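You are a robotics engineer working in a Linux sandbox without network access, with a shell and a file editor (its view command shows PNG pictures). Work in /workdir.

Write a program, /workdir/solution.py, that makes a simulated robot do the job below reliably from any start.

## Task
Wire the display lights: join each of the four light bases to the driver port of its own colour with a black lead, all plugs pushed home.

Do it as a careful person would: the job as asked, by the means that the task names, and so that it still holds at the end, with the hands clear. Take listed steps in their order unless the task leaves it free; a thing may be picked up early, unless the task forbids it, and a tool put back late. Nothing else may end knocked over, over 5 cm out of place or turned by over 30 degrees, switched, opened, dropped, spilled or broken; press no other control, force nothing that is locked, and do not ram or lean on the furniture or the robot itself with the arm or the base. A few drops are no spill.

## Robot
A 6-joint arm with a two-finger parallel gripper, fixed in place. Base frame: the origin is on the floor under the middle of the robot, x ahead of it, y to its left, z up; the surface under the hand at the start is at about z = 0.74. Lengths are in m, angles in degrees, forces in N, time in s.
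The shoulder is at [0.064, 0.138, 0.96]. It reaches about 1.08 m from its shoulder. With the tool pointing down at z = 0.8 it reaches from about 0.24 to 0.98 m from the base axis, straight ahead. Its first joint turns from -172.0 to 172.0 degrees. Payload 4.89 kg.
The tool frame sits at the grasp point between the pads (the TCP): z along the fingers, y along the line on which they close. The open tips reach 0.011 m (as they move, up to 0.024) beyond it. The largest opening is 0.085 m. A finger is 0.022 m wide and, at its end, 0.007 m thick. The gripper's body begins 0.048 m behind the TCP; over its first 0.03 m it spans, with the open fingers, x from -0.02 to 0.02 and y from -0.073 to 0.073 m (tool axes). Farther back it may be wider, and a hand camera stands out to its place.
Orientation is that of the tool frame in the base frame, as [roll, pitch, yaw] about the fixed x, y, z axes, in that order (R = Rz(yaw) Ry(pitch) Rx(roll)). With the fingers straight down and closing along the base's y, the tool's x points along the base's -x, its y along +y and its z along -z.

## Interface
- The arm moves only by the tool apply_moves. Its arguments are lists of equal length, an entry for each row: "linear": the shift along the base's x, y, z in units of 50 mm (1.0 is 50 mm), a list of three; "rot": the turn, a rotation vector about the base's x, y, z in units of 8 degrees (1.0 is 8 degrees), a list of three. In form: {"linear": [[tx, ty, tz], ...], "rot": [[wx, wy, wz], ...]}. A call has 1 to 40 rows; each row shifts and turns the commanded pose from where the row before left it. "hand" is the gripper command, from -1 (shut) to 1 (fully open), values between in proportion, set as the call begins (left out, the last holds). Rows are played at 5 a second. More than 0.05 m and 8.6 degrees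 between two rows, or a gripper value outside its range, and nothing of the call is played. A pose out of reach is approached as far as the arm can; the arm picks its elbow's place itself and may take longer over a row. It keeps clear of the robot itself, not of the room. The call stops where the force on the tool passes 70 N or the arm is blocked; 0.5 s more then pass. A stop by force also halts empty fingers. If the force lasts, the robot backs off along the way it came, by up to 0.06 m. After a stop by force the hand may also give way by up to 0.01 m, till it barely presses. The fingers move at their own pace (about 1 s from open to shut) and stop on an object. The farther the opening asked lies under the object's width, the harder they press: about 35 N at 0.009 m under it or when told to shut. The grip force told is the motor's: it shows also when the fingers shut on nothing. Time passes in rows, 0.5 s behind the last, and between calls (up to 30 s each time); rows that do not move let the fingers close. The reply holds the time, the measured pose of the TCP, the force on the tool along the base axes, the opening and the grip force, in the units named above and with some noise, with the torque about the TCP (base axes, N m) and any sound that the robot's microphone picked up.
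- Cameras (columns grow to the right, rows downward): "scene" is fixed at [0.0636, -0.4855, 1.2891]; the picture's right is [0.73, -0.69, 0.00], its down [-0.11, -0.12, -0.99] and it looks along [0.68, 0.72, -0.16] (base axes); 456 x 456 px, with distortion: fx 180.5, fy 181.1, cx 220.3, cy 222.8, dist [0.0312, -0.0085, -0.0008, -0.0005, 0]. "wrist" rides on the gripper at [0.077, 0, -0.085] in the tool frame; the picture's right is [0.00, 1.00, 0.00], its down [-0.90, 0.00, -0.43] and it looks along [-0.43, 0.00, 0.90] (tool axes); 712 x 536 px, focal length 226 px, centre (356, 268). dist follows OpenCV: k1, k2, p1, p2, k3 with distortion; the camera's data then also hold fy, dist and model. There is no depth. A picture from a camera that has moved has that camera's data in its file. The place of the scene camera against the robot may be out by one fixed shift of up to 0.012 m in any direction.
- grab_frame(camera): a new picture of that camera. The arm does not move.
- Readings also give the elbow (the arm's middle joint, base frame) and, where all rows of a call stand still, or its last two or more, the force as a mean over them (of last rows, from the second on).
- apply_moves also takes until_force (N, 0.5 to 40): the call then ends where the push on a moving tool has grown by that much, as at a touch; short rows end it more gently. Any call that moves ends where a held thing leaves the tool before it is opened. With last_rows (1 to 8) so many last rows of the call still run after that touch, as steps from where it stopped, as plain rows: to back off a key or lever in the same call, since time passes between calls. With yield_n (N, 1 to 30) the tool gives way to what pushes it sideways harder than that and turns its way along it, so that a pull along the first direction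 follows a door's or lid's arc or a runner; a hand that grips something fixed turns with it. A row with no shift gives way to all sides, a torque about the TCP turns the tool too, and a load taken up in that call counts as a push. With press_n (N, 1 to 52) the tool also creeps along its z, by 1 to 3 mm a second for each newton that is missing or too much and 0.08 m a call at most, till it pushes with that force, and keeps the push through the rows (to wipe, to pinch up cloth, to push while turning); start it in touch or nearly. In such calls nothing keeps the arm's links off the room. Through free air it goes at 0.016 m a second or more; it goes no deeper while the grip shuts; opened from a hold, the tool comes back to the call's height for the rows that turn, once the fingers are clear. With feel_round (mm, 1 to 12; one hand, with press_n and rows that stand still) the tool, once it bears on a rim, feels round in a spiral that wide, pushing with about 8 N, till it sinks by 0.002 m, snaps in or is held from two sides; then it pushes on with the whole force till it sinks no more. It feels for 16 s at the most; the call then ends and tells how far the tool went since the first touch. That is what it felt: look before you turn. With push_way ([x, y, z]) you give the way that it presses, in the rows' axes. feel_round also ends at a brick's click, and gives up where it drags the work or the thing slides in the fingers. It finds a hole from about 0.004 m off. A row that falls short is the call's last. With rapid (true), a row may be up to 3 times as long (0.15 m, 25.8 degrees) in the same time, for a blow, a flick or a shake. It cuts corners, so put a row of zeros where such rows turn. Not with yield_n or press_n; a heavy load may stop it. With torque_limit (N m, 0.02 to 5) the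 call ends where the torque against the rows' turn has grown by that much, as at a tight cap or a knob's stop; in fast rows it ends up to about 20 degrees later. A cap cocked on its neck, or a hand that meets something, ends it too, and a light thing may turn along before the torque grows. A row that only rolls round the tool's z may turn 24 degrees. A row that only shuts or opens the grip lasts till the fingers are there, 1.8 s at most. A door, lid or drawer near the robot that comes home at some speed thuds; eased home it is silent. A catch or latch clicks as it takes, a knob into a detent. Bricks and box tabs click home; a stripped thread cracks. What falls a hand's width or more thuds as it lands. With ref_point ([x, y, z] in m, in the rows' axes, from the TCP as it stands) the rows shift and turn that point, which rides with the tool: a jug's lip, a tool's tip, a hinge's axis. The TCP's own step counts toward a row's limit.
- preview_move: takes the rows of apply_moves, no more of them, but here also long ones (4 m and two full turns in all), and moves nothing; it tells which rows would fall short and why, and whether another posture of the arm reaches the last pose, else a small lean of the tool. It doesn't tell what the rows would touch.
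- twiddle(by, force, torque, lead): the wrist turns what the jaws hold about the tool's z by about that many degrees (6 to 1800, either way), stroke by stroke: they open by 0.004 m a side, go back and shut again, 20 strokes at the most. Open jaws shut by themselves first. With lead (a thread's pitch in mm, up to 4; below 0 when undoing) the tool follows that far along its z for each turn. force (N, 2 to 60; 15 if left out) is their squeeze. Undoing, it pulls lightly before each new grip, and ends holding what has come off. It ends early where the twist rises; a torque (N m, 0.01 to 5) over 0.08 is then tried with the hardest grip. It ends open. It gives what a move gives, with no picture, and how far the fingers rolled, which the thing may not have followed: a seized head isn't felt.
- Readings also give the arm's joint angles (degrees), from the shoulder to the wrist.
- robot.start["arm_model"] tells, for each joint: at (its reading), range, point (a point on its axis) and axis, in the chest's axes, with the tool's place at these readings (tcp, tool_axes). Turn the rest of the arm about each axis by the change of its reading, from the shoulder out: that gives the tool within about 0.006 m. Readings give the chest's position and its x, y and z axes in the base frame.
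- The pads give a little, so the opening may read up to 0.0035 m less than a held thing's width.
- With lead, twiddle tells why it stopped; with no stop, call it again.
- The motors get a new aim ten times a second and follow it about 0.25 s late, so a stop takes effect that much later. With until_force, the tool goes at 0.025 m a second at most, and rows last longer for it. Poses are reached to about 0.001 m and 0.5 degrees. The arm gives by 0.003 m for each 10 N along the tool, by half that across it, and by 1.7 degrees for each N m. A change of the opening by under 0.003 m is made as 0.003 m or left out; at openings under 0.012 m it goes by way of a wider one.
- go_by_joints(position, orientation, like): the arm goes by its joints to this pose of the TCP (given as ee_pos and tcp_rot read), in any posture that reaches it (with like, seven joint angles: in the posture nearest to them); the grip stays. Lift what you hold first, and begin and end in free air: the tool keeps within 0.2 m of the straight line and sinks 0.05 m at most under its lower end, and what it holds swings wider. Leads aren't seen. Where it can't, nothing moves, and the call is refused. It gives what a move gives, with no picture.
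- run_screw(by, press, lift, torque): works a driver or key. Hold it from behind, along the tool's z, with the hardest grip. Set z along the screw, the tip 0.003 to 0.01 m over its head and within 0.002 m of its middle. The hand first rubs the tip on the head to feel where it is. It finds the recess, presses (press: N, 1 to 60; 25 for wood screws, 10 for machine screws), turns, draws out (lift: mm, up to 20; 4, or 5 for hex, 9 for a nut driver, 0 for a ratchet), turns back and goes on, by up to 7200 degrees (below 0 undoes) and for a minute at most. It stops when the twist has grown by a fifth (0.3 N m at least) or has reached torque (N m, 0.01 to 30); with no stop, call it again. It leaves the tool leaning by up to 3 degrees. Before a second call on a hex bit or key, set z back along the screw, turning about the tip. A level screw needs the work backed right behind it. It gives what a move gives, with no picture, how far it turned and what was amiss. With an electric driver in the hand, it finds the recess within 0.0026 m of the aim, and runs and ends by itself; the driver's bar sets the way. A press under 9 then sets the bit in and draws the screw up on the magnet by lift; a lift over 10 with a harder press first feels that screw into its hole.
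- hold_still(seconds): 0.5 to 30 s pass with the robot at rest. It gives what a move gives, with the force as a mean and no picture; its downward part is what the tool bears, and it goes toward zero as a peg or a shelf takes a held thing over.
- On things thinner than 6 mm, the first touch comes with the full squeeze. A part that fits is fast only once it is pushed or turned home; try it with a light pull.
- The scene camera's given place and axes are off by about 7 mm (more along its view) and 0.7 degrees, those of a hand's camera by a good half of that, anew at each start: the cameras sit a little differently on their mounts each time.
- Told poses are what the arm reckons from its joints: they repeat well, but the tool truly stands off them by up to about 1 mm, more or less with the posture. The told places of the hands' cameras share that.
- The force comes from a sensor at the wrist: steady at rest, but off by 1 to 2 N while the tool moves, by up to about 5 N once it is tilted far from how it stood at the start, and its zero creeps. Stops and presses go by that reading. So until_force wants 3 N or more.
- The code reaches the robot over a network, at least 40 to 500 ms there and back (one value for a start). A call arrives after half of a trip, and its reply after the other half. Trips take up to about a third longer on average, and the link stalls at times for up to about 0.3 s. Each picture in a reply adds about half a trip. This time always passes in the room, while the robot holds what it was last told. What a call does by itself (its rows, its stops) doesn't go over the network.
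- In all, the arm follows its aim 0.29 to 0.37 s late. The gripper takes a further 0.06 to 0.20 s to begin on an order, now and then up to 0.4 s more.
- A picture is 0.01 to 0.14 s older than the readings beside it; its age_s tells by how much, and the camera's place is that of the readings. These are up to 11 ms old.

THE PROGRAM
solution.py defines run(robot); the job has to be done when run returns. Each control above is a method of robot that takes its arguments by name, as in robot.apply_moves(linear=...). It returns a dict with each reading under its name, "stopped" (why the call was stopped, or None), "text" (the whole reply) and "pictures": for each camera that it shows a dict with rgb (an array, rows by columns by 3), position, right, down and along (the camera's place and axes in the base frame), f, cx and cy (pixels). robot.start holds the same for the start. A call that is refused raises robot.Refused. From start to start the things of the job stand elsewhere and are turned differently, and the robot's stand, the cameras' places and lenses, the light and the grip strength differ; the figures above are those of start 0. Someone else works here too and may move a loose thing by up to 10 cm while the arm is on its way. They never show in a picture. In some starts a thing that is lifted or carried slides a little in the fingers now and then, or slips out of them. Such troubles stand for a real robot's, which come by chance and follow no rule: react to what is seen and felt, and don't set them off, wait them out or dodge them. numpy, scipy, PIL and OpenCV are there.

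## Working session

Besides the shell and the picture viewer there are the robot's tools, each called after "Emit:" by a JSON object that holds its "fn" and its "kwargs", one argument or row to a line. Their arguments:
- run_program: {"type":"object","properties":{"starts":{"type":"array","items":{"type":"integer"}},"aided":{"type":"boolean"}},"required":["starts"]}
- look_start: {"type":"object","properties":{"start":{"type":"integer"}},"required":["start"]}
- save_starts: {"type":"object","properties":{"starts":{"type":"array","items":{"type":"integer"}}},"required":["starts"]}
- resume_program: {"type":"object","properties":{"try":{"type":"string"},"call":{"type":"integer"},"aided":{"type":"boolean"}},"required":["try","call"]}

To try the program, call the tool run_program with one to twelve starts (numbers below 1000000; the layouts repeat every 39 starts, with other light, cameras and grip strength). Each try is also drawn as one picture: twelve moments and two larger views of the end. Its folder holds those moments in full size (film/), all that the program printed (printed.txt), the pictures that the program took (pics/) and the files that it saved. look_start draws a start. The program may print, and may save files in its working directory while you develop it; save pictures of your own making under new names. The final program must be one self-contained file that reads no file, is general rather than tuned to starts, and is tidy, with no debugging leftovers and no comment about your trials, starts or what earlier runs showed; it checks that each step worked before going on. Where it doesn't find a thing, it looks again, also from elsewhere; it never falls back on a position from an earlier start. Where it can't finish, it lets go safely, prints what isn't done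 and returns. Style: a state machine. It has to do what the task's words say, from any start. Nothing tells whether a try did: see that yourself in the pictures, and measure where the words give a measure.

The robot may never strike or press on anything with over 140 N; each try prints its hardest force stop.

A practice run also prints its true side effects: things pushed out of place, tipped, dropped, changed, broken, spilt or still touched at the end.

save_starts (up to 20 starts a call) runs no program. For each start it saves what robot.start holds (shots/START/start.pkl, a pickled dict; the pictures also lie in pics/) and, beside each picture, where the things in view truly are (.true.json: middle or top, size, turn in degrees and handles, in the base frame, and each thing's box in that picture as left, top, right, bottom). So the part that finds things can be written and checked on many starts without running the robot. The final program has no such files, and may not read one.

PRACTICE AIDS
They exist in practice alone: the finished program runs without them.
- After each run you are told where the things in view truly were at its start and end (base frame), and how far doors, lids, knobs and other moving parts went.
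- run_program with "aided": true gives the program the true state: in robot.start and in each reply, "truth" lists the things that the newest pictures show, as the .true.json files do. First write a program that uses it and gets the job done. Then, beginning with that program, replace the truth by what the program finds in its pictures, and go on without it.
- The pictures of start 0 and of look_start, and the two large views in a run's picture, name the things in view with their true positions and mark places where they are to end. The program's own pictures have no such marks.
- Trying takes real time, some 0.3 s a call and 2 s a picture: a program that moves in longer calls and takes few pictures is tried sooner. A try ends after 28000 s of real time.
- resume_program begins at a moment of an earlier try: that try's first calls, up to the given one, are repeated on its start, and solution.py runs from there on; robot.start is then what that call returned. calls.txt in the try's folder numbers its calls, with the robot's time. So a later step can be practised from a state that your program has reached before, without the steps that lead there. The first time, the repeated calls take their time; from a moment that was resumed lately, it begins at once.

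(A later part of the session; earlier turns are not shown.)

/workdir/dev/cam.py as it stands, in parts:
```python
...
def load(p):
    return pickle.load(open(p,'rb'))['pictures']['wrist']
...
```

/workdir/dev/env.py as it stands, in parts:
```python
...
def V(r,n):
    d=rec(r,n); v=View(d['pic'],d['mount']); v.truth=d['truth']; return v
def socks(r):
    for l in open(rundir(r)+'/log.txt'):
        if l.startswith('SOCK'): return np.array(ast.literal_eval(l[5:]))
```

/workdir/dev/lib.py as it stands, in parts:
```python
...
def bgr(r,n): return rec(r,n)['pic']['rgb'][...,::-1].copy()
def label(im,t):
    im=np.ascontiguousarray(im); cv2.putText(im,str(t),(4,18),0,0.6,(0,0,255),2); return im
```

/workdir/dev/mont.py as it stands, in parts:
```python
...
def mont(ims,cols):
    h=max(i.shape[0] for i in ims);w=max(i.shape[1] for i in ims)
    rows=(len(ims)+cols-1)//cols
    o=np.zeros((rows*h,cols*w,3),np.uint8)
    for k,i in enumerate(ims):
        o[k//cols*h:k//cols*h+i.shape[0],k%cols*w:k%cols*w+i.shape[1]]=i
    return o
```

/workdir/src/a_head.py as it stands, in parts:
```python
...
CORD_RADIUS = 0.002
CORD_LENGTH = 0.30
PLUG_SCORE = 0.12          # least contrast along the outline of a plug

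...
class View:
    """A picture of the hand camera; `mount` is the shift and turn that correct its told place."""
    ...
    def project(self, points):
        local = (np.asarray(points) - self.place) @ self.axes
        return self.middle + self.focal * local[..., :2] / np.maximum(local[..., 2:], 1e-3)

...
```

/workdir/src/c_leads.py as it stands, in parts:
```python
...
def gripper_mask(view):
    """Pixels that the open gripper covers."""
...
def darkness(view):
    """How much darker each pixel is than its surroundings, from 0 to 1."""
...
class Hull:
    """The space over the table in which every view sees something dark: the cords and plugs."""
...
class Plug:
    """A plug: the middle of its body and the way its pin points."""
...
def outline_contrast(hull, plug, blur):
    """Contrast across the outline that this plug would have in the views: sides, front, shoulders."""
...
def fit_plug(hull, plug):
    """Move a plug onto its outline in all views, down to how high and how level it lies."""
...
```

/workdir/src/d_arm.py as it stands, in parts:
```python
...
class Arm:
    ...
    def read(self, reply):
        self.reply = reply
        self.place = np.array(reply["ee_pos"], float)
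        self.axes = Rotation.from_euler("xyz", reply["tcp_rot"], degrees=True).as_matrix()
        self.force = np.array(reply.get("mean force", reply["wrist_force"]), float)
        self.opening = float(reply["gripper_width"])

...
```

```bash
cd /workdir; cat src/c_leads.py src/d_arm.py
```

```text
# ---------------------------------------------------------------------------------------------
# Leads
# ---------------------------------------------------------------------------------------------
def gripper_mask(view):
    """Pixels that the open gripper covers."""
    half = [(0, 138), (62, 138), (66, 20), (100, 20), (150, 72), (185, 88), (240, 92), (400, 225), (400, 400), (0, 400)]
    outline = np.array(half + [(-u, v) for u, v in reversed(half)], float)
    shift = view.project(view.told_place + 0.1 * view.told_axes @ [0, 0.3, 1]) - view.middle - [0, 0.3 * view.focal]
    mask = np.zeros(view.rgb.shape[:2], np.uint8)
    cv2.fillPoly(mask, [np.int32(view.middle + shift + outline * view.focal / 226)], 1)
    return mask > 0


def darkness(view):
    """How much darker each pixel is than its surroundings, from 0 to 1."""
    light = cv2.GaussianBlur(view.rgb[..., 0] * 0.6 + view.rgb[..., 1] * 0.4, (0, 0), 0.6)
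    small = cv2.resize(light, None, fx=0.5, fy=0.5, interpolation=cv2.INTER_AREA)
    ground = cv2.morphologyEx(cv2.medianBlur(small, 5), cv2.MORPH_CLOSE,
                              cv2.getStructuringElement(cv2.MORPH_ELLIPSE, (23, 23)))
    ground = cv2.resize(cv2.GaussianBlur(ground, (0, 0), 2), light.shape[::-1])
    return np.clip(1 - light / np.maximum(ground, 1), 0, 1).astype(np.float32)


class Hull:
    """The space over the table in which every view sees something dark: the cords and plugs."""

    CELL = 0.001
    LAYER = 0.002
    LAYERS = 30

    def __init__(self, views, low, high, table):
        self.views, self.low, self.table = views, np.array(low[:2], float), table
        self.images = [darkness(view) for view in views]
        self.masks = [np.float32(~gripper_mask(view)) for view in views]
        rows, columns = (int(n) for n in np.ceil((np.array(high[:2]) - self.low) / self.CELL))
        self.dark = np.full((self.LAYERS, rows, columns), 255, np.uint8)
        self.seen = np.zeros(self.dark.shape, np.uint8)
        for view, image, mask in zip(views, self.images, self.masks):
            both = np.uint8(255 * np.dstack([image, mask]))
            lens = np.array([[view.focal, 0, view.middle[0]], [0, view.focal, view.middle[1]], [0, 0, 1]])
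            for k in range(self.LAYERS):
                corner = np.append(self.low, table + (k + 1) * self.LAYER) - view.place
                warp = lens @ view.axes.T @ np.column_stack([[0, self.CELL, 0], [self.CELL, 0, 0], corner])
                layer = cv2.warpPerspective(both, warp, (columns, rows), flags=cv2.INTER_LINEAR | cv2.WARP_INVERSE_MAP)
                known = layer[..., 1] == 255
                np.minimum(self.dark[k], layer[..., 0], out=self.dark[k], where=known)
                self.seen[k] += known
        self.dark[self.seen == 0] = 0
        self.dark[4:][self.seen[4:] < 2] = 0

    def at(self, points):
        """Darkness (0 to 1) at points in space."""
        cells = (points[..., :2] - self.low) / self.CELL
        layer = np.clip((points[..., 2] - self.table) / self.LAYER - 1, 0, self.LAYERS - 1)
        return ndimage.map_coordinates(self.dark, [layer, cells[..., 0], cells[..., 1]], order=1,
                                       output=np.float32) / 255

    def points(self, threshold):
        """The places of all cells darker than this."""
        layer, row, column = np.nonzero(self.dark > 255 * threshold)
        return np.column_stack([self.low[0] + row * self.CELL, self.low[1] + column * self.CELL,
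                                self.table + (layer + 1) * self.LAYER])


class Plug:
    """A plug: the middle of its body and the way its pin points."""

    def __init__(self, place, yaw, pitch=0.0, score=0.0):
        self.place, self.yaw, self.pitch, self.score = np.array(place, float), float(wrap(yaw)), float(pitch), score
        self.axis = heading(self.yaw) * np.cos(pitch) + UP * np.sin(pitch)
        self.tail = self.place - (PLUG_HALF + BOOT_LENGTH) * self.axis


def outline_contrast(hull, plug, blur):
    """Contrast across the outline that this plug would have in the views: sides, front, shoulders."""
    lengths = np.linspace(-0.8, 0.8, 5)[:, None] * PLUG_HALF
    widths = np.linspace(-0.7, 0.7, 4)[:, None] * PLUG_RADIUS
    found = []
    for view, image, mask in zip(hull.views, hull.images, hull.masks):
        sight = unit(plug.place - view.place)
        side = unit(np.cross(plug.axis, sight))
        ahead = np.cross(sight, side)
        bulge = np.sqrt(PLUG_RADIUS ** 2 - widths ** 2) * abs(plug.axis @ sight)
        line = plug.place + lengths * plug.axis
        rear = plug.place - PLUG_HALF * plug.axis - 0.5 * PLUG_RADIUS * abs(plug.axis @ sight) * ahead
        edge = np.vstack([line + PLUG_RADIUS * side, line - PLUG_RADIUS * side,
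                          plug.place + PLUG_HALF * plug.axis + widths * side + bulge * ahead,
                          rear + 0.85 * PLUG_RADIUS * side, rear - 0.85 * PLUG_RADIUS * side])
        outward = np.array([side] * 5 + [-side] * 5 + [ahead] * 4 + [-ahead] * 2)
        step = outward * max(blur, 1.2 * view.pixel_size(plug.place))
        pixels = view.project(np.array([edge - step, edge + step]))[..., ::-1].transpose(2, 0, 1)
        if ndimage.map_coordinates(mask, pixels, order=0).min() > 0:
            inside, outside = ndimage.map_coordinates(image, pixels, order=1)
            found.append((inside - outside, view.pixel_size(plug.place) ** -1))
    if not found:
        return np.zeros(16)
    return np.average([contrast for contrast, _ in found], axis=0, weights=[weight for _, weight in found])


def fit_plug(hull, plug):
    """Move a plug onto its outline in all views, down to how high and how level it lies."""
    units = np.array([0.001, 0.001, 0.001, 0.07, 0.07])
    best = np.array([*plug.place, plug.yaw, plug.pitch]) / units

    def misfit(x, blur):
        x = x * units
        lifted = x[2] - hull.table - PLUG_RADIUS
        return 2 * abs(lifted) + 0.02 * abs(x[4]) - outline_contrast(hull, Plug(x[:3], x[3], x[4]), blur).mean()

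    for blur, reach in ((0.0025, 1.5), (0.001, 0.6)):
        simplex = best + reach * np.vstack([np.zeros(5), np.eye(5)])
        best = minimize(misfit, best, args=(blur,), method="Nelder-Mead",
                        options=dict(initial_simplex=simplex, xatol=0.1, fatol=0.001, maxfev=120)).x
    x = best * units
    plug = Plug(x[:3], x[3], x[4])
    contrast = outline_contrast(hull, plug, 0.002)
    boot = hull.at(plug.place - (PLUG_HALF + np.array([[0.003], [0.006], [0.009]])) * plug.axis).mean()
    plug.score = float(min(contrast[:10].mean(), contrast[10:14].mean() + 0.05, boot - 0.1))
    return plug


def find_plugs(hull, allowed):
    """Loose plugs in the hull, the clearest first; `allowed` says which places may hold one."""
    body = np.array([(a, b) for a in (-10, -5, 0, 5, 10) for b in (-3.5, 0, 3.5)]) / 1000
    beside = np.array([(a, b) for a in (-10, 0, 10) for b in (-10, 10)]) / 1000
    front = np.array([(a, b) for a in (18, 21) for b in (-3.5, 0, 3.5)]) / 1000
    boot = np.array([(-17, 0), (-20, 0), (-23, 0)]) / 1000
    guesses = []
    for layer in (2, 5, 9, 13):
        thick = cv2.erode(hull.dark[layer], cv2.getStructuringElement(cv2.MORPH_ELLIPSE, (7, 7)))
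        cells = np.argwhere(thick[::2, ::2] > 255 * 0.38) * 2
        places = np.column_stack([hull.low + cells * hull.CELL, np.full(len(cells), hull.table + (layer + 1) * hull.LAYER)])
        places = places[allowed(places)]
        for yaw in np.radians(np.arange(0, 360, 10)) if len(places) else ():
            frame = np.array([heading(yaw), heading(yaw + np.pi / 2)])
            inner, outer, ahead, behind = (hull.at(places[:, None] + part @ frame) for part in (body, beside, front, boot))
            score = (np.sort(inner, axis=1)[:, :6].mean(1) - 0.5 * outer.mean(1) - 0.5 * ahead.mean(1)
                     - 0.5 * np.maximum(inner.mean(1) - behind.mean(1), 0) - 0.004 * layer)
            guesses += [(score[k], places[k], yaw) for k in np.nonzero(score > 0.12)[0]]
    plugs, tried = [], []
    for _, place, yaw in sorted(guesses, key=lambda guess: -guess[0]):
        if len(tried) < 24 and not any(overlap(Plug(place, yaw), other) for other in plugs) and not any(
                np.linalg.norm(place - at) < 0.012 and abs(wrap(yaw - way)) < 0.8 for at, way in tried):
            tried.append((place, yaw))
            plug = fit_plug(hull, Plug(place, yaw))
            if plug.score > PLUG_SCORE and not any(overlap(plug, other) for other in plugs):
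                plugs.append(plug)
    return sorted(plugs, key=lambda plug: -plug.score)


def overlap(a, b):
    """Whether two plugs would take up the same room, seen from above."""
    lengths = np.linspace(-PLUG_HALF, PLUG_HALF, 7)[:, None]
    gaps = (a.place + lengths * a.axis)[:, None, :2] - (b.place + lengths * b.axis)[None, :, :2]
    return np.linalg.norm(gaps, axis=2).min() < 0.007


def trace_cord(hull, start, ends):
    """Follow the cord out of plug `start`: for each plug in `ends`, the cost and line of the best way there."""
    stride = 0.004
    turns, climbs = (grid.ravel() for grid in np.meshgrid(np.radians([0, -4, 4, -10, 10, -20, 20]), [0, -0.0015, 0.0015]))
    effort = 3.0 * turns ** 2 + 25 * np.abs(climbs)
    places = start.tail + np.array([[0.0], [-0.001], [0.001]]) * heading(start.yaw + np.pi / 2)
    yaws, costs = np.full(3, start.yaw + np.pi), np.zeros(3)
    history, arrivals = [(places, None)], [(np.inf, 0, 0)] * len(ends)
    for count in range(1, int(1.15 * CORD_LENGTH / stride)):
        parents = np.repeat(np.arange(len(yaws)), len(turns))
        yaws = (yaws[:, None] + turns).ravel()
        rise = np.tile(climbs, len(costs))
        run = np.sqrt(stride ** 2 - rise ** 2)
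        places = places[parents] + np.column_stack([run * np.cos(yaws), run * np.sin(yaws), rise])
        places[:, 2] = np.maximum(places[:, 2], hull.table + CORD_RADIUS)
        costs = (costs[:, None] + effort).ravel() + 2 * np.clip(1 - hull.at(places) / 0.5, 0, 1) ** 2
        keep = thin_out(places, yaws, costs)
        places, yaws, costs = places[keep], yaws[keep], costs[keep]
        history.append((places, parents[keep]))
        for k, end in enumerate(ends):
            total = (costs + ((places - end.tail) ** 2).sum(1) / 0.004 ** 2 + 3 * wrap(yaws - end.yaw) ** 2
                     + ((count * stride - CORD_LENGTH) / 0.008) ** 2)
            arrivals[k] = min(arrivals[k], (float(total.min()), count, int(total.argmin())))
    ways = []
    for cost, count, index in arrivals:
        line = []
        for places, parents in history[count::-1]:
            line.append(places[index])
            index = 0 if parents is None else parents[index]
        ways.append((cost, np.array(line[::-1])))
    return ways


def thin_out(places, yaws, costs):
    """Indices of the cheapest few of many partial ways, spread over different places and headings."""
    order = np.argsort(costs)
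    order = order[costs[order] < costs[order[0]] + 14]
    for size, most in (([0.001, 0.001, 0.002, 0.1], 1), ([0.008, 0.008, 0.016, 0.8], 10)):
        cells = np.floor(np.column_stack([places[order], wrap(yaws[order])]) / size).astype(np.int64)
        keys = cells @ np.array([1, 1 << 14, 1 << 28, 1 << 42])
        ranked = np.argsort(keys, kind="stable")
        rank = np.arange(len(keys)) - np.searchsorted(keys[ranked], keys[ranked])
        order = order[np.sort(ranked[rank < most])]
    return order[:500]


# ---------------------------------------------------------------------------------------------
# Arm
# ---------------------------------------------------------------------------------------------
class Arm:
    """Moves the tool to absolute poses and keeps the latest readings."""

    def __init__(self, robot):
        self.robot = robot
        self.mount = np.zeros(6)
        self.table = NOMINAL_TABLE
        self.read(robot.start)
        self.aim, self.aim_axes = self.place, self.axes
        self.model = robot.start["arm_model"]
        self.chest = np.array(robot.start["chest position"], float)

    def joint_pose(self, angles):
        place, axes = np.array(self.model["tcp"], float), np.array(self.model["tool_axes"], float).T
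        for joint, angle in reversed(list(zip(JOINTS, angles))):
            turn = unit(self.model["axis"][joint]) * np.radians(angle - self.model["at"][joint])
            turn, pivot = Rotation.from_rotvec(turn).as_matrix(), np.array(self.model["point"][joint])
            place, axes = pivot + turn @ (place - pivot), turn @ axes
        return place + self.chest, axes

    def reaches(self, place, axes):
        """Whether the arm gets to this pose with its elbow still a little bent."""
        def misfit(angles):
            at, turned = self.joint_pose(angles)
            return np.concatenate([at - place, 0.2 * (turned - axes).ravel()])

        low, high = np.array([self.model["range"][joint] for joint in JOINTS], float).T
        low, high = low + [2, 2, 20, 2, 2, 2], high - 2
        swing = np.degrees(np.arctan2(place[1], place[0])) - 8
        roll = np.degrees(wrap(np.radians(swing) - yaw_of(axes)))
        first = np.clip([swing, 45, 70, 130, 90, roll], low + 1, high - 1)
        return least_squares(misfit, first, bounds=(low, high), ftol=1e-4, max_nfev=40).cost < 1e-6

    def read(self, reply):
        self.reply = reply
        self.place = np.array(reply["ee_pos"], float)
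        self.axes = Rotation.from_euler("xyz", reply["tcp_rot"], degrees=True).as_matrix()
        self.force = np.array(reply.get("mean force", reply["wrist_force"]), float)
        self.opening = float(reply["gripper_width"])

    def move(self, *poses, step=0.04, rest=2, opening=None, **options):
        """Go through (place, axes) poses in straight lines; None keeps a part. False if stopped."""
        linear, rot = [], []
        place, axes = self.aim, self.aim_axes
        for next_place, next_axes in poses:
            next_place = place if next_place is None else np.asarray(next_place, float)
            next_axes = axes if next_axes is None else next_axes
            shift = next_place - place
            turn = Rotation.from_matrix(next_axes @ axes.T).as_rotvec(degrees=True)
            rows = max(1, int(np.ceil(max(np.linalg.norm(shift) / step, np.linalg.norm(turn) / 7))))
            linear += [(shift / rows / 0.05).tolist()] * rows
            rot += [(turn / rows / 8).tolist()] * rows
            place, axes = next_place, next_axes
        linear += [[0.0] * 3] * rest
        rot += [[0.0] * 3] * rest
        if opening is not None:
            options["hand"] = float(np.clip(2 * opening / FULL_OPENING - 1, -1, 1))
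        for first in range(0, len(linear), 40):
            self.read(self.robot.apply_moves(linear=linear[first:first + 40], rot=rot[first:first + 40], **options))
            if self.reply["stopped"]:
                self.aim, self.aim_axes = self.place, self.axes
                return False
        self.aim, self.aim_axes = place, axes
        return True

    def grip(self, opening):
        self.move(rest=5, opening=opening)

    def look(self):
        return View(self.robot.grab_frame(camera="wrist")["pictures"]["wrist"], self.mount)

    def look_at(self, target, distance, yaw=0.0, lean=0.0):
        """A picture centred on `target`, with the tool leaning more where the reach demands it."""
        for more in np.radians(np.arange(0, 61, 7.5)):
            axes = tool_axes(yaw, lean + more)
            place = target - axes @ (CAMERA_PLACE + distance * CAMERA_AXIS)
            place[2] = max(place[2], self.table + SAFE_HEIGHT)
            if self.reaches(place, axes):
                break
        self.move((place, axes), opening=FULL_OPENING)
        return self.look()
```

```bash
cd /workdir; cat dev/dbg.py dev/cal.py dev/lib.py dev/env.py dev/t2.py dev/sh.sh; sed -n '/^def run/,$p' solution.py
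```

```text
import pickle
np.set_printoptions(precision=4,suppress=True,linewidth=200)
_LOG=open('log.txt','w')
def log(*a):
    print(*a,file=_LOG,flush=True)
_mv=Arm.move
def _move(s,*p,**k):
    r=_mv(s,*p,**k)
    t=s.reply
    extra=[l for l in t['text'].split('\n') if l.split(':')[0] not in ('clock','ee_pos','tcp_rot','wrist_force','mean force','ft_torque','gripper_width','grip_force','joint angles','elbow',"joints allow a turn about the tool's z of",'chest position','chest axes')]
    log('  mv t',t['clock'],'goal',None if not p or p[-1][0] is None else np.array(p[-1][0]),k,'pos',s.place,t['tcp_rot'],'F',s.force,'T',t['ft_torque'],'w',s.opening,t['grip_force'],extra)
    return r
Arm.move=_move
_N=[0]
def _look(s):
    o=s.robot.grab_frame(camera='wrist')
    p=dict(o['pictures']['wrist']); v=View(p,s.mount)
    p['rgb']=cv2.imencode('.png',p['rgb'])[1]
    import sys
    pickle.dump(dict(pic=p,mount=s.mount,truth=o.get('truth'),place=s.place,axes=s.axes,opening=s.opening,who=sys._getframe(1).f_code.co_name),open('v%03d.pkl'%_N[0],'wb'))
    v.truth=o.get('truth'); v.n=_N[0]
    log('  look',_N[0],sys._getframe(1).f_code.co_name); _N[0]+=1
    return v
Arm.look=_look

def survey(arm):
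    inward=heading(0); h=NOMINAL_TABLE+SOCKET_HEIGHT
    arm.move(([0.6,0.14,1.0],tool_axes(0,np.radians(35))),opening=0.085)
    v=arm.look()
    discs=find_discs(v,inward,h)
    log('discs',len(discs))
    discs.sort(key=lambda d:d['place'][1])
    places=np.array([d['place'] for d in discs])
    inward=row_direction(places); across=np.cross(UP,inward); yaw=np.arctan2(inward[1],inward[0])
    mid=places.mean(0)
    views=[v]; S=[(v,k,v.project(p)) for k,p in enumerate(places)]
    for side,turn,lean,dist in [(0,0,25,0.26),(-0.17,25,30,0.22),(-0.15,-20,0,0.2),(0,0,0,0.17),(0.15,20,0,0.2),(0.17,-25,30,0.22)]:
        v=arm.look_at(mid+side*across+0.02*UP,dist,yaw+np.radians(turn),np.radians(lean))
        views.append(v);n=0
        for k,p in enumerate(places):
            d=measure_disc(v,p,inward)
            if d: S.append((v,k,v.project(d['place'])));n+=1
        arm.mount,places,e=adjust_bundle(views,S,places,arm.mount)
        log('cal',n,arm.mount,e)
    log('SOCK',places.tolist())
    return places,row_direction(places)
import sys,glob,os,pickle,json
sys.path.insert(0,'/workdir/dev')
from mont import *
import numpy as np
np.set_printoptions(precision=4,suppress=True,linewidth=200)
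def rundir(r):
    return sorted(glob.glob('/workdir/runs/%03d_*'%r))[0] if isinstance(r,int) else r
def rec(r,n):
    d=pickle.load(open(rundir(r)+'/v%03d.pkl'%n,'rb'))
    d['pic']['rgb']=cv2.imdecode(d['pic']['rgb'],1)
    return d
def bgr(r,n): return rec(r,n)['pic']['rgb'][...,::-1].copy()
def label(im,t):
    im=np.ascontiguousarray(im); cv2.putText(im,str(t),(4,18),0,0.6,(0,0,255),2); return im
exec(open('/workdir/dev/lib.py').read())
exec(''.join(open(f).read() for f in sorted(glob.glob('/workdir/src/[a-c]*.py'))))
import ast,time
def V(r,n):
    d=rec(r,n); v=View(d['pic'],d['mount']); v.truth=d['truth']; return v
def socks(r):
    for l in open(rundir(r)+'/log.txt'):
        if l.startswith('SOCK'): return np.array(ast.literal_eval(l[5:]))
exec(open('dev/env.py').read())
def truthplugs(vs):
    t=max((v.truth for v in vs),key=len)
    return [x for x in t if x['name']=='lead plug']
for r in ('runs/007_start27','runs/007_start11','runs/007_start7','runs/007_start3'):
  S=socks(r);o=S.mean(0)
  for n in (7,47):
    vs=[V(r,n+k) for k in range(3)]
    t=time.time();H=Hull(vs,o-[0.42,0.45,0],o+[0,0.45,0],o[2]-0.04)
    P=find_plugs(H,lambda p:p[:,0]<o[0]-0.012);t1=time.time()-t
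    T=truthplugs(vs); print(r,n,len(T),'t',round(t1,1))
    ids=[]
    for p in P:
        k=int(np.argmin([np.linalg.norm(p.place-x['centre']) for x in T]));x=T[k];ids.append(k)
        print('  ',k,np.round(1000*(p.place-x['centre']),1),round(np.degrees(wrap(p.yaw-np.radians(x['yaw']+90)))),round(np.degrees(p.pitch)),round(p.score,2),end='')
    print();t=time.time()
    for i,p in enumerate(P[:8]):
        W=trace_cord(H,p,P); c=np.array([w[0] for w in W]);c[i]=1e9;j=np.argsort(c)
        if len(j)>1: print('   %d->%d %.1f L%.3f (%.1f)'%(ids[i],ids[j[0]],c[j[0]],0.004*(len(W[j[0]][1])-1),c[j[1]]),end='')
    print(' t',round(time.time()-t,1))
#!/bin/bash
sed "s/the force on the tool changed by.*got//; s/ T \[[^]]*\]//; s/'step'/s/; s/'until_force'/uf/; s/'rest'/r/; s/'opening'/o/; s/'stops so far[^']*',\? \?//; s/; the commanded pose[^']*//" | cut -c1-${1:-220}
def run(robot):
    arm=Arm(robot)
    S,inward=survey(arm)
    arm.table=S[:,2].mean()-SOCKET_HEIGHT
    mid=S.mean(0)
    L=overview(arm,mid)
    order=sorted(range(4),key=lambda k:L[k][0]['centre'][1]+L[k][1]['centre'][1])
    for k,pair in zip(order,[(0,2),(1,4),(3,6),(5,7)]):
        ends=sorted(range(2),key=lambda e:L[k][e]['centre'][1])
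        jobs=list(zip(ends,pair))
        jobs.sort(key=lambda j:np.linalg.norm(np.array(L[k][1-j[0]]['centre'])-S[j[1]]))
        for e,si in jobs:
            t=L[k][e]; s=S[si]
            c=np.array(t['centre']); yaw=wrap(np.radians(t['yaw']+90)); log('PICK',t,si)
            v=closeup(arm,c,yaw)
            t=min([x for x in v.truth if x['name']=='lead plug'],key=lambda x:np.linalg.norm(np.array(x['centre'])-c))
            if np.linalg.norm(np.array(t['centre'])-c)>0.003: log('MOVED',t)
            c=np.array(t['centre']); yaw=wrap(np.radians(t['yaw']+90)); c[2]=arm.table+0.006
            for lean in np.radians([20,24,28,32]):
                R=tool_axes(yaw,lean); R0=tool_axes(0,lean)
                g=c-0.012*heading(yaw)-0.006*UP-R@PAD_HEEL
                if arm.reaches(g,R) and arm.reaches(s-0.021*inward-0.005*UP-R0@PAD_HEEL,R0): break
            log('lean',np.degrees(lean))
            arm.move((g-0.07*R[:,2],R),opening=0.02)
            arm.move((g-0.006*R[:,2],R),step=0.01,until_force=6,rest=0)
            arm.move((g+0.003*R[:,2],R),step=0.0007,until_force=4,rest=0)
            touch=(arm.place+arm.axes@PAD_HEEL)[2]; log('touch',round(1000*(touch-arm.table),1))
            arm.move((arm.place+0.0012*UP,R))
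            arm.grip(0.0); arm.look()
            c[2]=min(touch,arm.table+0.001)+0.006
            hold=arm.axes.T@(c-arm.place); hold[1]=0
            log('HOLD',hold,arm.opening,arm.reply['grip_force'])
            up=0.065*UP
            hov=s-(0.024+0.012)*inward-R0@hold
            ok=arm.move((arm.aim+up,R),(hov+0.03*UP,R0),step=0.015)
            arm.look()
            arm.move((hov,R0),(hov+0.008*inward,R0),step=0.008)
            arm.look()
            err=arm.aim-arm.place
            arm.move((arm.aim+err,None))
            arm.move((arm.aim+0.024*inward,None),step=0.001,until_force=35,rest=0)
            log('PUSH',round(1000*((arm.place+arm.axes@hold-s)@inward+0.014),1),'snap' in arm.reply['text'],arm.force)
            arm.move((arm.place-0.001*inward,R0)); arm.look()
            arm.grip(0.022)
            arm.move((arm.place+0.09*UP,None))
            L=overview(arm,mid)
```

```bash
cd /workdir; sed -i 's/^CORD_LENGTH = 0.30/CORD_LENGTH = 0.385/; s/^PLUG_SCORE = 0.12 /PLUG_SCORE = 0.24 /' src/a_head.py; sed -i 's|((count \* stride - CORD_LENGTH) / 0.008) \*\* 2|((count * stride - CORD_LENGTH) / 0.05) ** 2|' src/c_leads.py; python3 dev/t2.py; cat dev/mont.py; cat shots/0/pics/*wrist*.true.json 2>/dev/null | head -50; ls shots/0 shots/0/pics
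```

```text
runs/007_start27 7 8 t 1.6
   0 [-0.2 -0.2 -1. ] 0 0 0.45   1 [-0.1 -0.2 -0.8] 0 1 0.44   4 [-0.1 -0.3 -0.4] 0 0 0.43   5 [ 0.2 -0.1 -0.6] 1 0 0.43   3 [-0.8 -1.1 -0.3] -1 0 0.43   6 [-0.8 -0.6 -0. ] -1 -2 0.39   2 [-1.1 -0.1 -0.6] 0 0 0.36   7 [-0.9  5.6  4.3] 2 2 0.32
   0->1 1.4 L0.372 (178.2)   1->0 1.2 L0.372 (234.5)   4->3 2.2 L0.368 (2.3)   5->2 1.3 L0.376 (1.3)   3->2 1.4 L0.372 (1.6)   6->7 3.5 L0.376 (413.8)   2->5 1.5 L0.376 (1.6)   7->6 1.9 L0.372 (146.7) t 1.8
runs/007_start27 47 8 t 1.1
   0 [-0.4 -0.1 -1. ] 0 1 0.46   1 [-0.2 -0.2 -0.7] 0 0 0.45   3 [-0.4 -0.7 -0.4] -2 -3 0.38   2 [-1.3  0.  -0.5] -1 0 0.38
   0->1 1.7 L0.372 (161.3)   1->0 1.4 L0.372 (208.9)   3->2 1.6 L0.372 (114.6)   2->3 1.4 L0.372 (711.5) t 0.7
runs/007_start11 7 8 t 2.1
   0 [0.6 1.2 0.7] -1 0 0.49   7 [ 0.4  0.7 -0.2] 0 1 0.47   5 [-0.4  2.   0.5] 4 2 0.47   6 [0.3 0.9 0.3] 0 1 0.46   4 [-0.2  0.9  0.5] 0 1 0.45   1 [-0.1  1.1  0.6] 0 0 0.43   3 [0.  0.9 0.5] 1 0 0.41   2 [0.1 1.6 0.6] 9 -6 0.37
   0->1 1.7 L0.372 (309.8)   7->4 1.4 L0.376 (1.5)   5->4 1.5 L0.372 (9.1)   6->7 1.5 L0.368 (1.9)   4->7 1.3 L0.380 (1.4)   1->0 1.3 L0.372 (319.9)   3->2 2.5 L0.372 (274.2)   2->3 2.0 L0.372 (24.1) t 1.6
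runs/007_start11 47 8 t 1.7
   1 [-0.1  1.2  0.5] 0 1 0.45   3 [-0.5  1.1  0.8] 1 1 0.38   2 [-0.3  1.7  0.6] 9 -7 0.37
   1->2 333.7 L0.044 (2036.9)   3->2 3.2 L0.372 (334.7)   2->3 2.0 L0.372 (350.7) t 0.4
runs/007_start7 7 8 t 0.9
   3 [ 0.5 -0.8  0.4] 0 2 0.51   5 [ 0.6 -0.5  0.4] 0 1 0.49   2 [ 0.6 -0.1  0.2] 0 0 0.48   4 [ 0.6 -0.3  0.2] 0 1 0.45   1 [ 0.8  0.1 -0.1] -1 0 0.42   0 [ 1.  -0.5  0. ] 0 0 0.37
   3->2 1.4 L0.372 (5.9)   5->4 3.0 L0.372 (34.6)   2->3 1.3 L0.372 (3.3)   4->5 2.6 L0.372 (7.9)   1->0 1.7 L0.372 (455.7)   0->1 1.5 L0.372 (99.4) t 1.4
runs/007_start7 47 8 t 1.4
   2 [ 0.9 -0.   0.1] 0 0 0.46   1 [ 1.   0.  -0.1] -1 -1 0.44   0 [ 1.2 -0.5 -0.4] -1 -2 0.4   3 [-15.    6.4  -0.1] 164 -5 0.29
   2->3 21.8 L0.400 (39.7)   1->0 1.4 L0.372 (33.1)   0->1 1.5 L0.368 (135.1)   3->2 48.5 L0.408 (261.9) t 0.8
runs/007_start3 7 8 t 1.2
   5 [ 0.2 -0.3 -0.9] -1 -1 0.53   6 [ 0.6 -1.1 -1.4] -1 0 0.51   4 [ 0.4 -1.1 -1.3] 1 0 0.5   7 [ 0.8 -1.4 -1.4] -1 1 0.45   3 [ 0.2 -0.8 -1.3] -1 1 0.44   0 [ 0.6 -1.6 -1.1] 0 1 0.43   2 [ 0.2 -1.4 -1.3] 0 0 0.43   1 [-0.  -1.3 -1.1] 0 -1 0.41
   5->4 1.4 L0.372 (2.4)   6->7 1.5 L0.372 (152.2)   4->5 1.8 L0.372 (13.0)   7->6 1.2 L0.372 (73.9)   3->2 1.5 L0.368 (5.1)   0->1 1.4 L0.372 (117.5)   2->5 2.1 L0.404 (8.3)   1->0 1.3 L0.372 (121.0) t 1.3
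runs/007_start3 47 8 t 1.0
   2 [ 0.3 -1.3 -1.3] 0 -1 0.43   3 [-0.1 -1.4 -1.3] 0 0 0.43   0 [ 0.7 -1.8 -0.9] 0 0 0.42   1 [-0.1 -1.3 -1.1] 0 -1 0.39
   2->3 1.4 L0.368 (186.6)   3->2 1.2 L0.372 (37.6)   0->1 1.6 L0.368 (73.7)   1->0 1.3 L0.372 (134.7) t 0.7
import sys,cv2,numpy as np
def mont(ims,cols):
    h=max(i.shape[0] for i in ims);w=max(i.shape[1] for i in ims)
    rows=(len(ims)+cols-1)//cols
    o=np.zeros((rows*h,cols*w,3),np.uint8)
    for k,i in enumerate(ims):
        o[k//cols*h:k//cols*h+i.shape[0],k%cols*w:k%cols*w+i.shape[1]]=i
    return o
{"time_s": 0.0, "things": [{"name": "black lead", "centre": [0.613, 0.347, 0.742], "corners": [[0.595, 0.288, 0.742], [0.718, 0.33, 0.746], [0.664, 0.441, 0.746], [0.552, 0.361, 0.742]], "top_z": 0.746, "box": [445, 189, 525, 277]}, {"name": "lead plug", "centre": [0.684, 0.451, 0.746], "size": [0.012, 0.012, 0.048], "yaw": -64.0, "tilt": 90, "foot_top_z": [0.74, 0.752], "box": [521, 251, 530, 272]}, {"name": "lead plug", "centre": [0.738, 0.339, 0.746], "size": [0.012, 0.012, 0.048], "yaw": -64.0, "tilt": 90, "foot_top_z": [0.74, 0.752], "box": [459, 276, 468, 295]}, {"name": "black lead", "centre": [0.67, 0.285, 0.746], "corners": [[0.712, 0.193, 0.746], [0.781, 0.296, 0.746], [0.654, 0.34, 0.745], [0.607, 0.266, 0.746]], "top_z": 0.751, "box": [393, 221, 473, 300]}, {"name": "lead plug", "centre": [0.799, 0.284, 0.746], "size": [0.012, 0.012, 0.048], "yaw": -123.0, "tilt": 90, "foot_top_z": [0.74, 0.752], "box": [425, 301, 439, 317]}, {"name": "lead plug", "centre": [0.731, 0.181, 0.746], "size": [0.012, 0.012, 0.048], "yaw": -123.0, "tilt": 90, "foot_top_z": [0.74, 0.752], "box": [380, 273, 395, 291]}, {"name": "black lead", "centre": [0.674, 0.162, 0.742], "corners": [[0.638, 0.112, 0.742], [0.769, 0.112, 0.746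], [0.752, 0.235, 0.746], [0.623, 0.198, 0.742]], "top_z": 0.746, "box": [346, 222, 413, 297]}, {"name": "lead plug", "centre": [0.774, 0.238, 0.746], "size": [0.012, 0.012, 0.048], "yaw": -82.0, "tilt": 90, "foot_top_z": [0.74, 0.752], "box": [409, 291, 415, 309]}, {"name": "lead plug", "centre": [0.79, 0.115, 0.746], "size": [0.012, 0.012, 0.048], "yaw": -82.0, "tilt": 90, "foot_top_z": [0.74, 0.752], "box": [351, 296, 358, 315]}, {"name": "black lead", "centre": [0.683, -0.047, 0.742], "corners": [[0.641, -0.092, 0.742], [0.771, -0.107, 0.746], [0.769, 0.017, 0.746], [0.637, -0.005, 0.742]], "top_z": 0.746, "box": [239, 227, 309, 298]}, {"name": "lead plug", "centre": [0.791, 0.017, 0.746], "size": [0.012, 0.012, 0.048], "yaw": -89.0, "tilt": 90, "foot_top_z": [0.74, 0.752], "box": [307, 296, 313, 315]}, {"name": "lead plug", "centre": [0.793, -0.107, 0.746], "size": [0.012, 0.012, 0.048], "yaw": -89.0, "tilt": 90, "foot_top_z": [0.74, 0.752], "box": [249, 298, 254, 307]}]}shots/0:
pics
start.pkl

shots/0/pics:
000_scene.json
000_scene.png
000_scene.true.json
000_wrist.json
000_wrist.png
000_wrist.true.json
```

```bash
cd /workdir; sed -i 's/^CORD_LENGTH = 0.385/CORD_LENGTH = 0.372/' src/a_head.py; sed -i 's|((count \* stride - CORD_LENGTH) / 0.05) \*\* 2|((count * stride - CORD_LENGTH) / 0.006) ** 2|' src/c_leads.py
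python3 - <<'E'
import json,glob,collections
C=collections.Counter()
for s in range(39):
    for f in glob.glob(f'/workdir/shots/{s}/pics/*scene.true.json'):
        for t in json.load(open(f))['things']: C[t['name']]+=1
print(C)
E
python3 - <<'E'
exec(open('/workdir/dev/env.py').read())
ims=[]
for r in ('runs/007_start11','runs/007_start3'):
  for n in (13,14,15,16):
    im=bgr('/workdir/'+r,n)[300:500,256:456]
    ims.append(label(cv2.resize(im,None,fx=1.8,fy=1.8,interpolation=cv2.INTER_CUBIC),n))
cv2.imwrite('/workdir/dev/v.png',mont(ims,4))
E
grep -n -A14 "^PICK" runs/007_start11/log.txt | sed -n 1,3p | cut -c1-200; sed -n '/^PICK/,/^PICK/p' runs/007_start11/log.txt | sed -n 8,28p | dev/sh.sh 230
```

```text
Counter({'lead plug': 293, 'black lead': 156})
30:PICK {'name': 'lead plug', 'centre': [0.806, 0.132, 0.746], 'size': [0.012, 0.012, 0.048], 'yaw': -93.0, 'tilt': 90, 'foot_top_z': [0.74, 0.752]} 2
31-  mv t 32.6 goal [0.8384 0.1804 0.8557] {'opening': 0.085} pos [0.8387 0.179  0.8559] [-179.9, -5.0, 177.1] F [-0.1   0.1   0.04] T [-0.11, -0.01, 0.0] w 0.0851 0.0 []
32-  look 10 look_at
lean 20.0
  mv t 39.1 goal [0.7725 0.1338 0.832 ] {o: 0.02} pos [0.7728 0.1329 0.8324] [-179.7, 19.9, 177.1] F [-0.09 -1.02  0.44] w 0.0207 0.1 []
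  mv t 42.6 goal [0.7944 0.1326 0.7719] {s: 0.01, uf: 6, r: 0} pos [0.7952 0.1312 0.7719] [-179.7, 19.8, 177.1] F [-0.6 -1.   0.3] w 0.0207 0.1 []
  mv t 45.8 goal [0.7974 0.1324 0.7634] {s: 0.0007, uf: 4, r: 0} pos [0.7971 0.1315 0.7666] [-179.7, 19.8, 177.1] F [-0.6 -1.3  0.5] w 0.0207 0.1 ["stopped in row 13: "]
touch 0.3
  mv t 47.3 goal [0.7971 0.1315 0.7678] {} pos [0.7968 0.1314 0.768 ] [179.8, 20.0, 177.0] F [-0.5  -1.34 -0.06] w 0.0207 0.1 []
  mv t 49.6 goal None {r: 5, o: 0.0} pos [0.7968 0.1314 0.768 ] [179.8, 20.0, 177.0] F [-0.47 -1.31  0.03] w 0.0115 40.1 []
  look 13 run
HOLD [-0.0014  0.      0.0228] 0.0115 40.1
  mv t 52.6 goal [0.8241 0.1377 0.8315] {s: 0.015} pos [0.824  0.1377 0.831 ] [179.8, 20.0, 179.8] F [-0.26 -1.24 -0.38] w 0.0115 39.7 []
  look 14 run
  mv t 55.2 goal [0.8321 0.1377 0.8015] {s: 0.008} pos [0.8316 0.137  0.8013] [179.8, 20.0, 179.7] F [-0.42 -1.41  0.01] w 0.0115 40.1 []
  look 15 run
  mv t 57.0 goal [0.8326 0.1383 0.8017] {} pos [0.8321 0.138  0.8011] [179.8, 20.0, 179.8] F [-0.71 -1.5   0.04] w 0.0115 40.1 []
  mv t 62.7 goal [0.8566 0.1384 0.8017] {s: 0.001, uf: 35, r: 0} pos [0.8488 0.1372 0.8008] [-179.9, 18.6, 179.7] F [-24.7  -4.4   1.5] w 0.0115 39.2 ['heard: snap']
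PUSH 2.2 True [-24.7  -4.4   1.5]
  mv t 64.2 goal [0.8478 0.1372 0.8008] {} pos [0.8483 0.137  0.8003] [179.9, 20.0, 179.7] F [-0.12 -2.46 -1.34] w 0.0115 39.5 []
  look 16 run
  mv t 66.6 goal None {r: 5, o: 0.022} pos [0.8475 0.1375 0.8003] [179.9, 20.0, 179.7] F [-0.24 -1.36 -0.35] w 0.0221 0.2 []
  mv t 68.5 goal [0.8475 0.1375 0.8903] {} pos [0.8471 0.1375 0.8904] [179.9, 20.0, 179.7] F [-0.29 -1.18 -0.5 ] w 0.0221 0.0 []
  mv t 71.0 goal [ 0.7855 -0.0293  0.9233] {o: 0.085} pos [ 0.7854 -0.0295  0.9233] [179.8, -19.9, 180.0] F [-0.75  0.98  0.56] w 0.0851 0.0 []
```

View /workdir/dev/v.png

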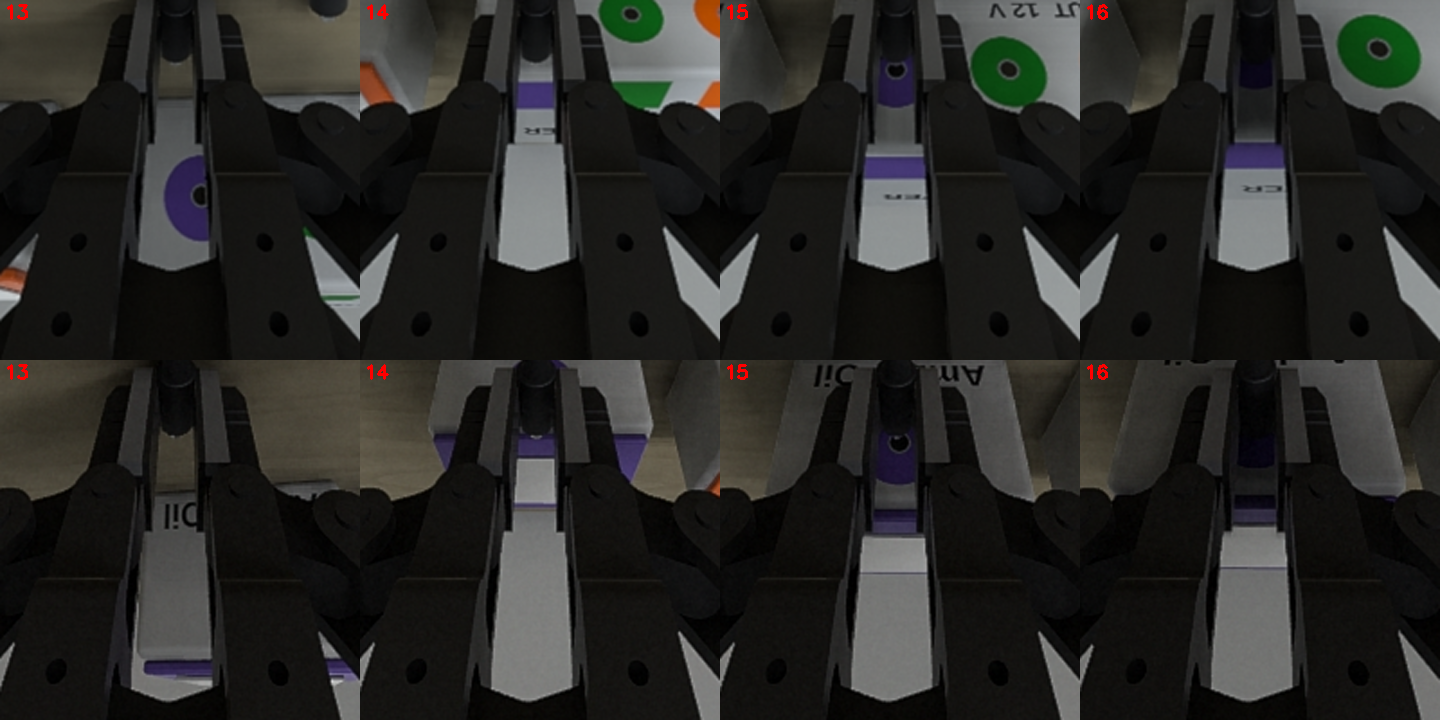

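```bash
cd /workdir; python3 - <<'E'
exec(open('/workdir/dev/env.py').read())
r='runs/007_start7'
S=socks(r);o=S.mean(0);print(S[:,0],S[:,2])
vs=[V(r,7+k) for k in range(3)]
H=Hull(vs,o-[0.42,0.45,0],o+[0,0.45,0],o[2]-0.04)
t=max((v.truth for v in vs),key=len)
T=[x for x in t if x['name']=='lead plug']
ims=[]
for x in T[6:]:
    p=Plug(x['centre'],np.radians(x['yaw']+90)); q=fit_plug(H,p)
    print(x['centre'],x['yaw'],q.place-p.place,q.score,outline_contrast(H,q,0.002))
    for v in vs:
        u=v.project(p.place).astype(int); im=cv2.copyMakeBorder(v.rgb[...,::-1].astype(np.uint8),60,60,60,60,0)[u[1]:u[1]+120,u[0]:u[0]+120]
        if im.size: ims.append(cv2.resize(im,(300,300),interpolation=cv2.INTER_CUBIC))
top=cv2.cvtColor(H.dark[:4].max(0),cv2.COLOR_GRAY2BGR)
a=mont(ims,3)
cv2.imwrite('dev/v.png',np.vstack([a,top[:,:900]]))
E
```

```text
[0.8196 0.8199 0.8201 0.8202 0.8202 0.8203 0.8205 0.8209] [0.7811 0.7808 0.7805 0.7805 0.7804 0.7803 0.7803 0.78  ]
[0.615, 0.027, 0.746] -70.0 [-0.0004 -0.0004  0.0005] 0.29541846407890787 [0.4403 0.3994 0.4414 0.4279 0.4286 0.5256 0.4613 0.4778 0.4584 0.4331 0.4103 0.1296 0.1522 0.2896 0.2264 0.3924]
[0.657, -0.09, 0.746] -70.0 [-0.0002  0.0001  0.0005] 0.31162233793698607 [0.4343 0.3948 0.4034 0.3766 0.3994 0.5603 0.541  0.4557 0.5084 0.4705 0.3783 0.2605 0.1266 0.2811 0.2504 0.391 ]
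```

View /workdir/dev/v.png

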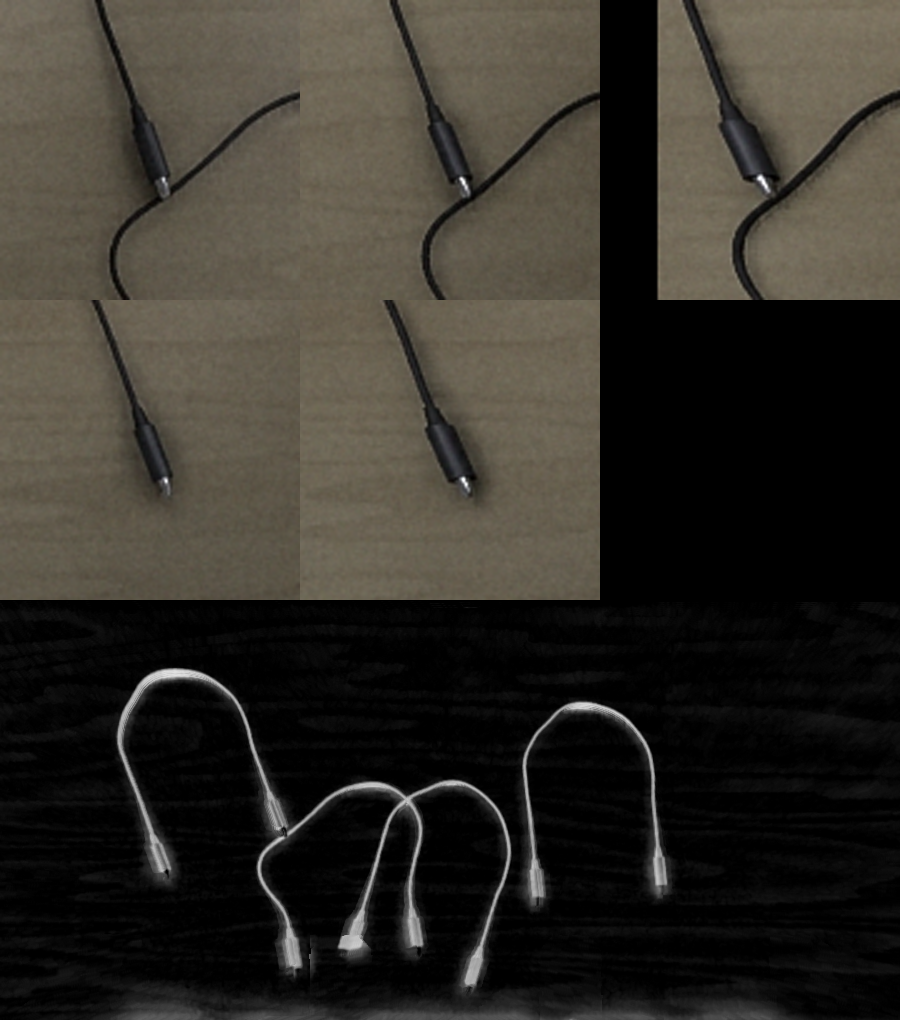

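```bash
cd /workdir; python3 - <<'E'
exec(open('/workdir/dev/env.py').read())
out=[];ims=[]
for s in range(39):
    st=pickle.load(open(f'shots/{s}/start.pkl','rb')); v=View(st['pictures']['wrist'],np.zeros(6))
    T=[t for t in json.load(open(f'shots/{s}/pics/000_wrist.true.json'))['things'] if t['name']=='lead plug']
    d=darkness(v); m=gripper_mask(v); b=[];c=[]
    for t in T:
        u=v.project(np.array(t['centre'])).astype(int)
        if 12<u[0]<700 and 12<u[1]<520 and not m[u[1],u[0]]:
            w=d[u[1]-9:u[1]+10,u[0]-9:u[0]+10]; b.append(cv2.erode(w,np.ones((3,3))).max())
    tab=np.median(v.rgb[200:270,200:500].reshape(-1,3),0)
    noise=np.percentile(d[150:260,150:560],[50,80])
    out.append((s,tab.astype(int).tolist(),np.round([min(b),np.median(b)],2).tolist() if b else None,np.round(noise,2).tolist()))
out.sort(key=lambda o:o[2][1] if o[2] else 9)
for o in out[:9]+out[-4:]: print(o)
E
```

```text
(4, [132, 121, 96], [0.5400000214576721, 0.6100000143051147], [0.01, 0.03])
(12, [148, 137, 113], [0.6000000238418579, 0.6100000143051147], [0.02, 0.06])
(29, [149, 130, 105], [0.6100000143051147, 0.6299999952316284], [0.01, 0.03])
(30, [116, 107, 87], [0.6200000047683716, 0.6299999952316284], [0.02, 0.06])
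(28, [134, 124, 103], [0.6299999952316284, 0.6499999761581421], [0.01, 0.03])
(0, [129, 122, 101], [0.6499999761581421, 0.6600000262260437], [0.01, 0.04])
(9, [128, 119, 98], [0.6399999856948853, 0.6600000262260437], [0.01, 0.04])
(21, [152, 133, 107], [0.6499999761581421, 0.6600000262260437], [0.02, 0.05])
(31, [112, 105, 90], [0.6399999856948853, 0.6700000166893005], [0.01, 0.05])
(1, [104, 98, 81], [0.7400000095367432, 0.7599999904632568], [0.01, 0.03])
(36, [112, 101, 83], [0.7400000095367432, 0.7799999713897705], [0.01, 0.03])
(3, [86, 80, 65], [0.7200000286102295, 0.8100000023841858], [0.02, 0.05])
(33, [104, 97, 80], [0.6499999761581421, 0.8100000023841858], [0.01, 0.03])
```

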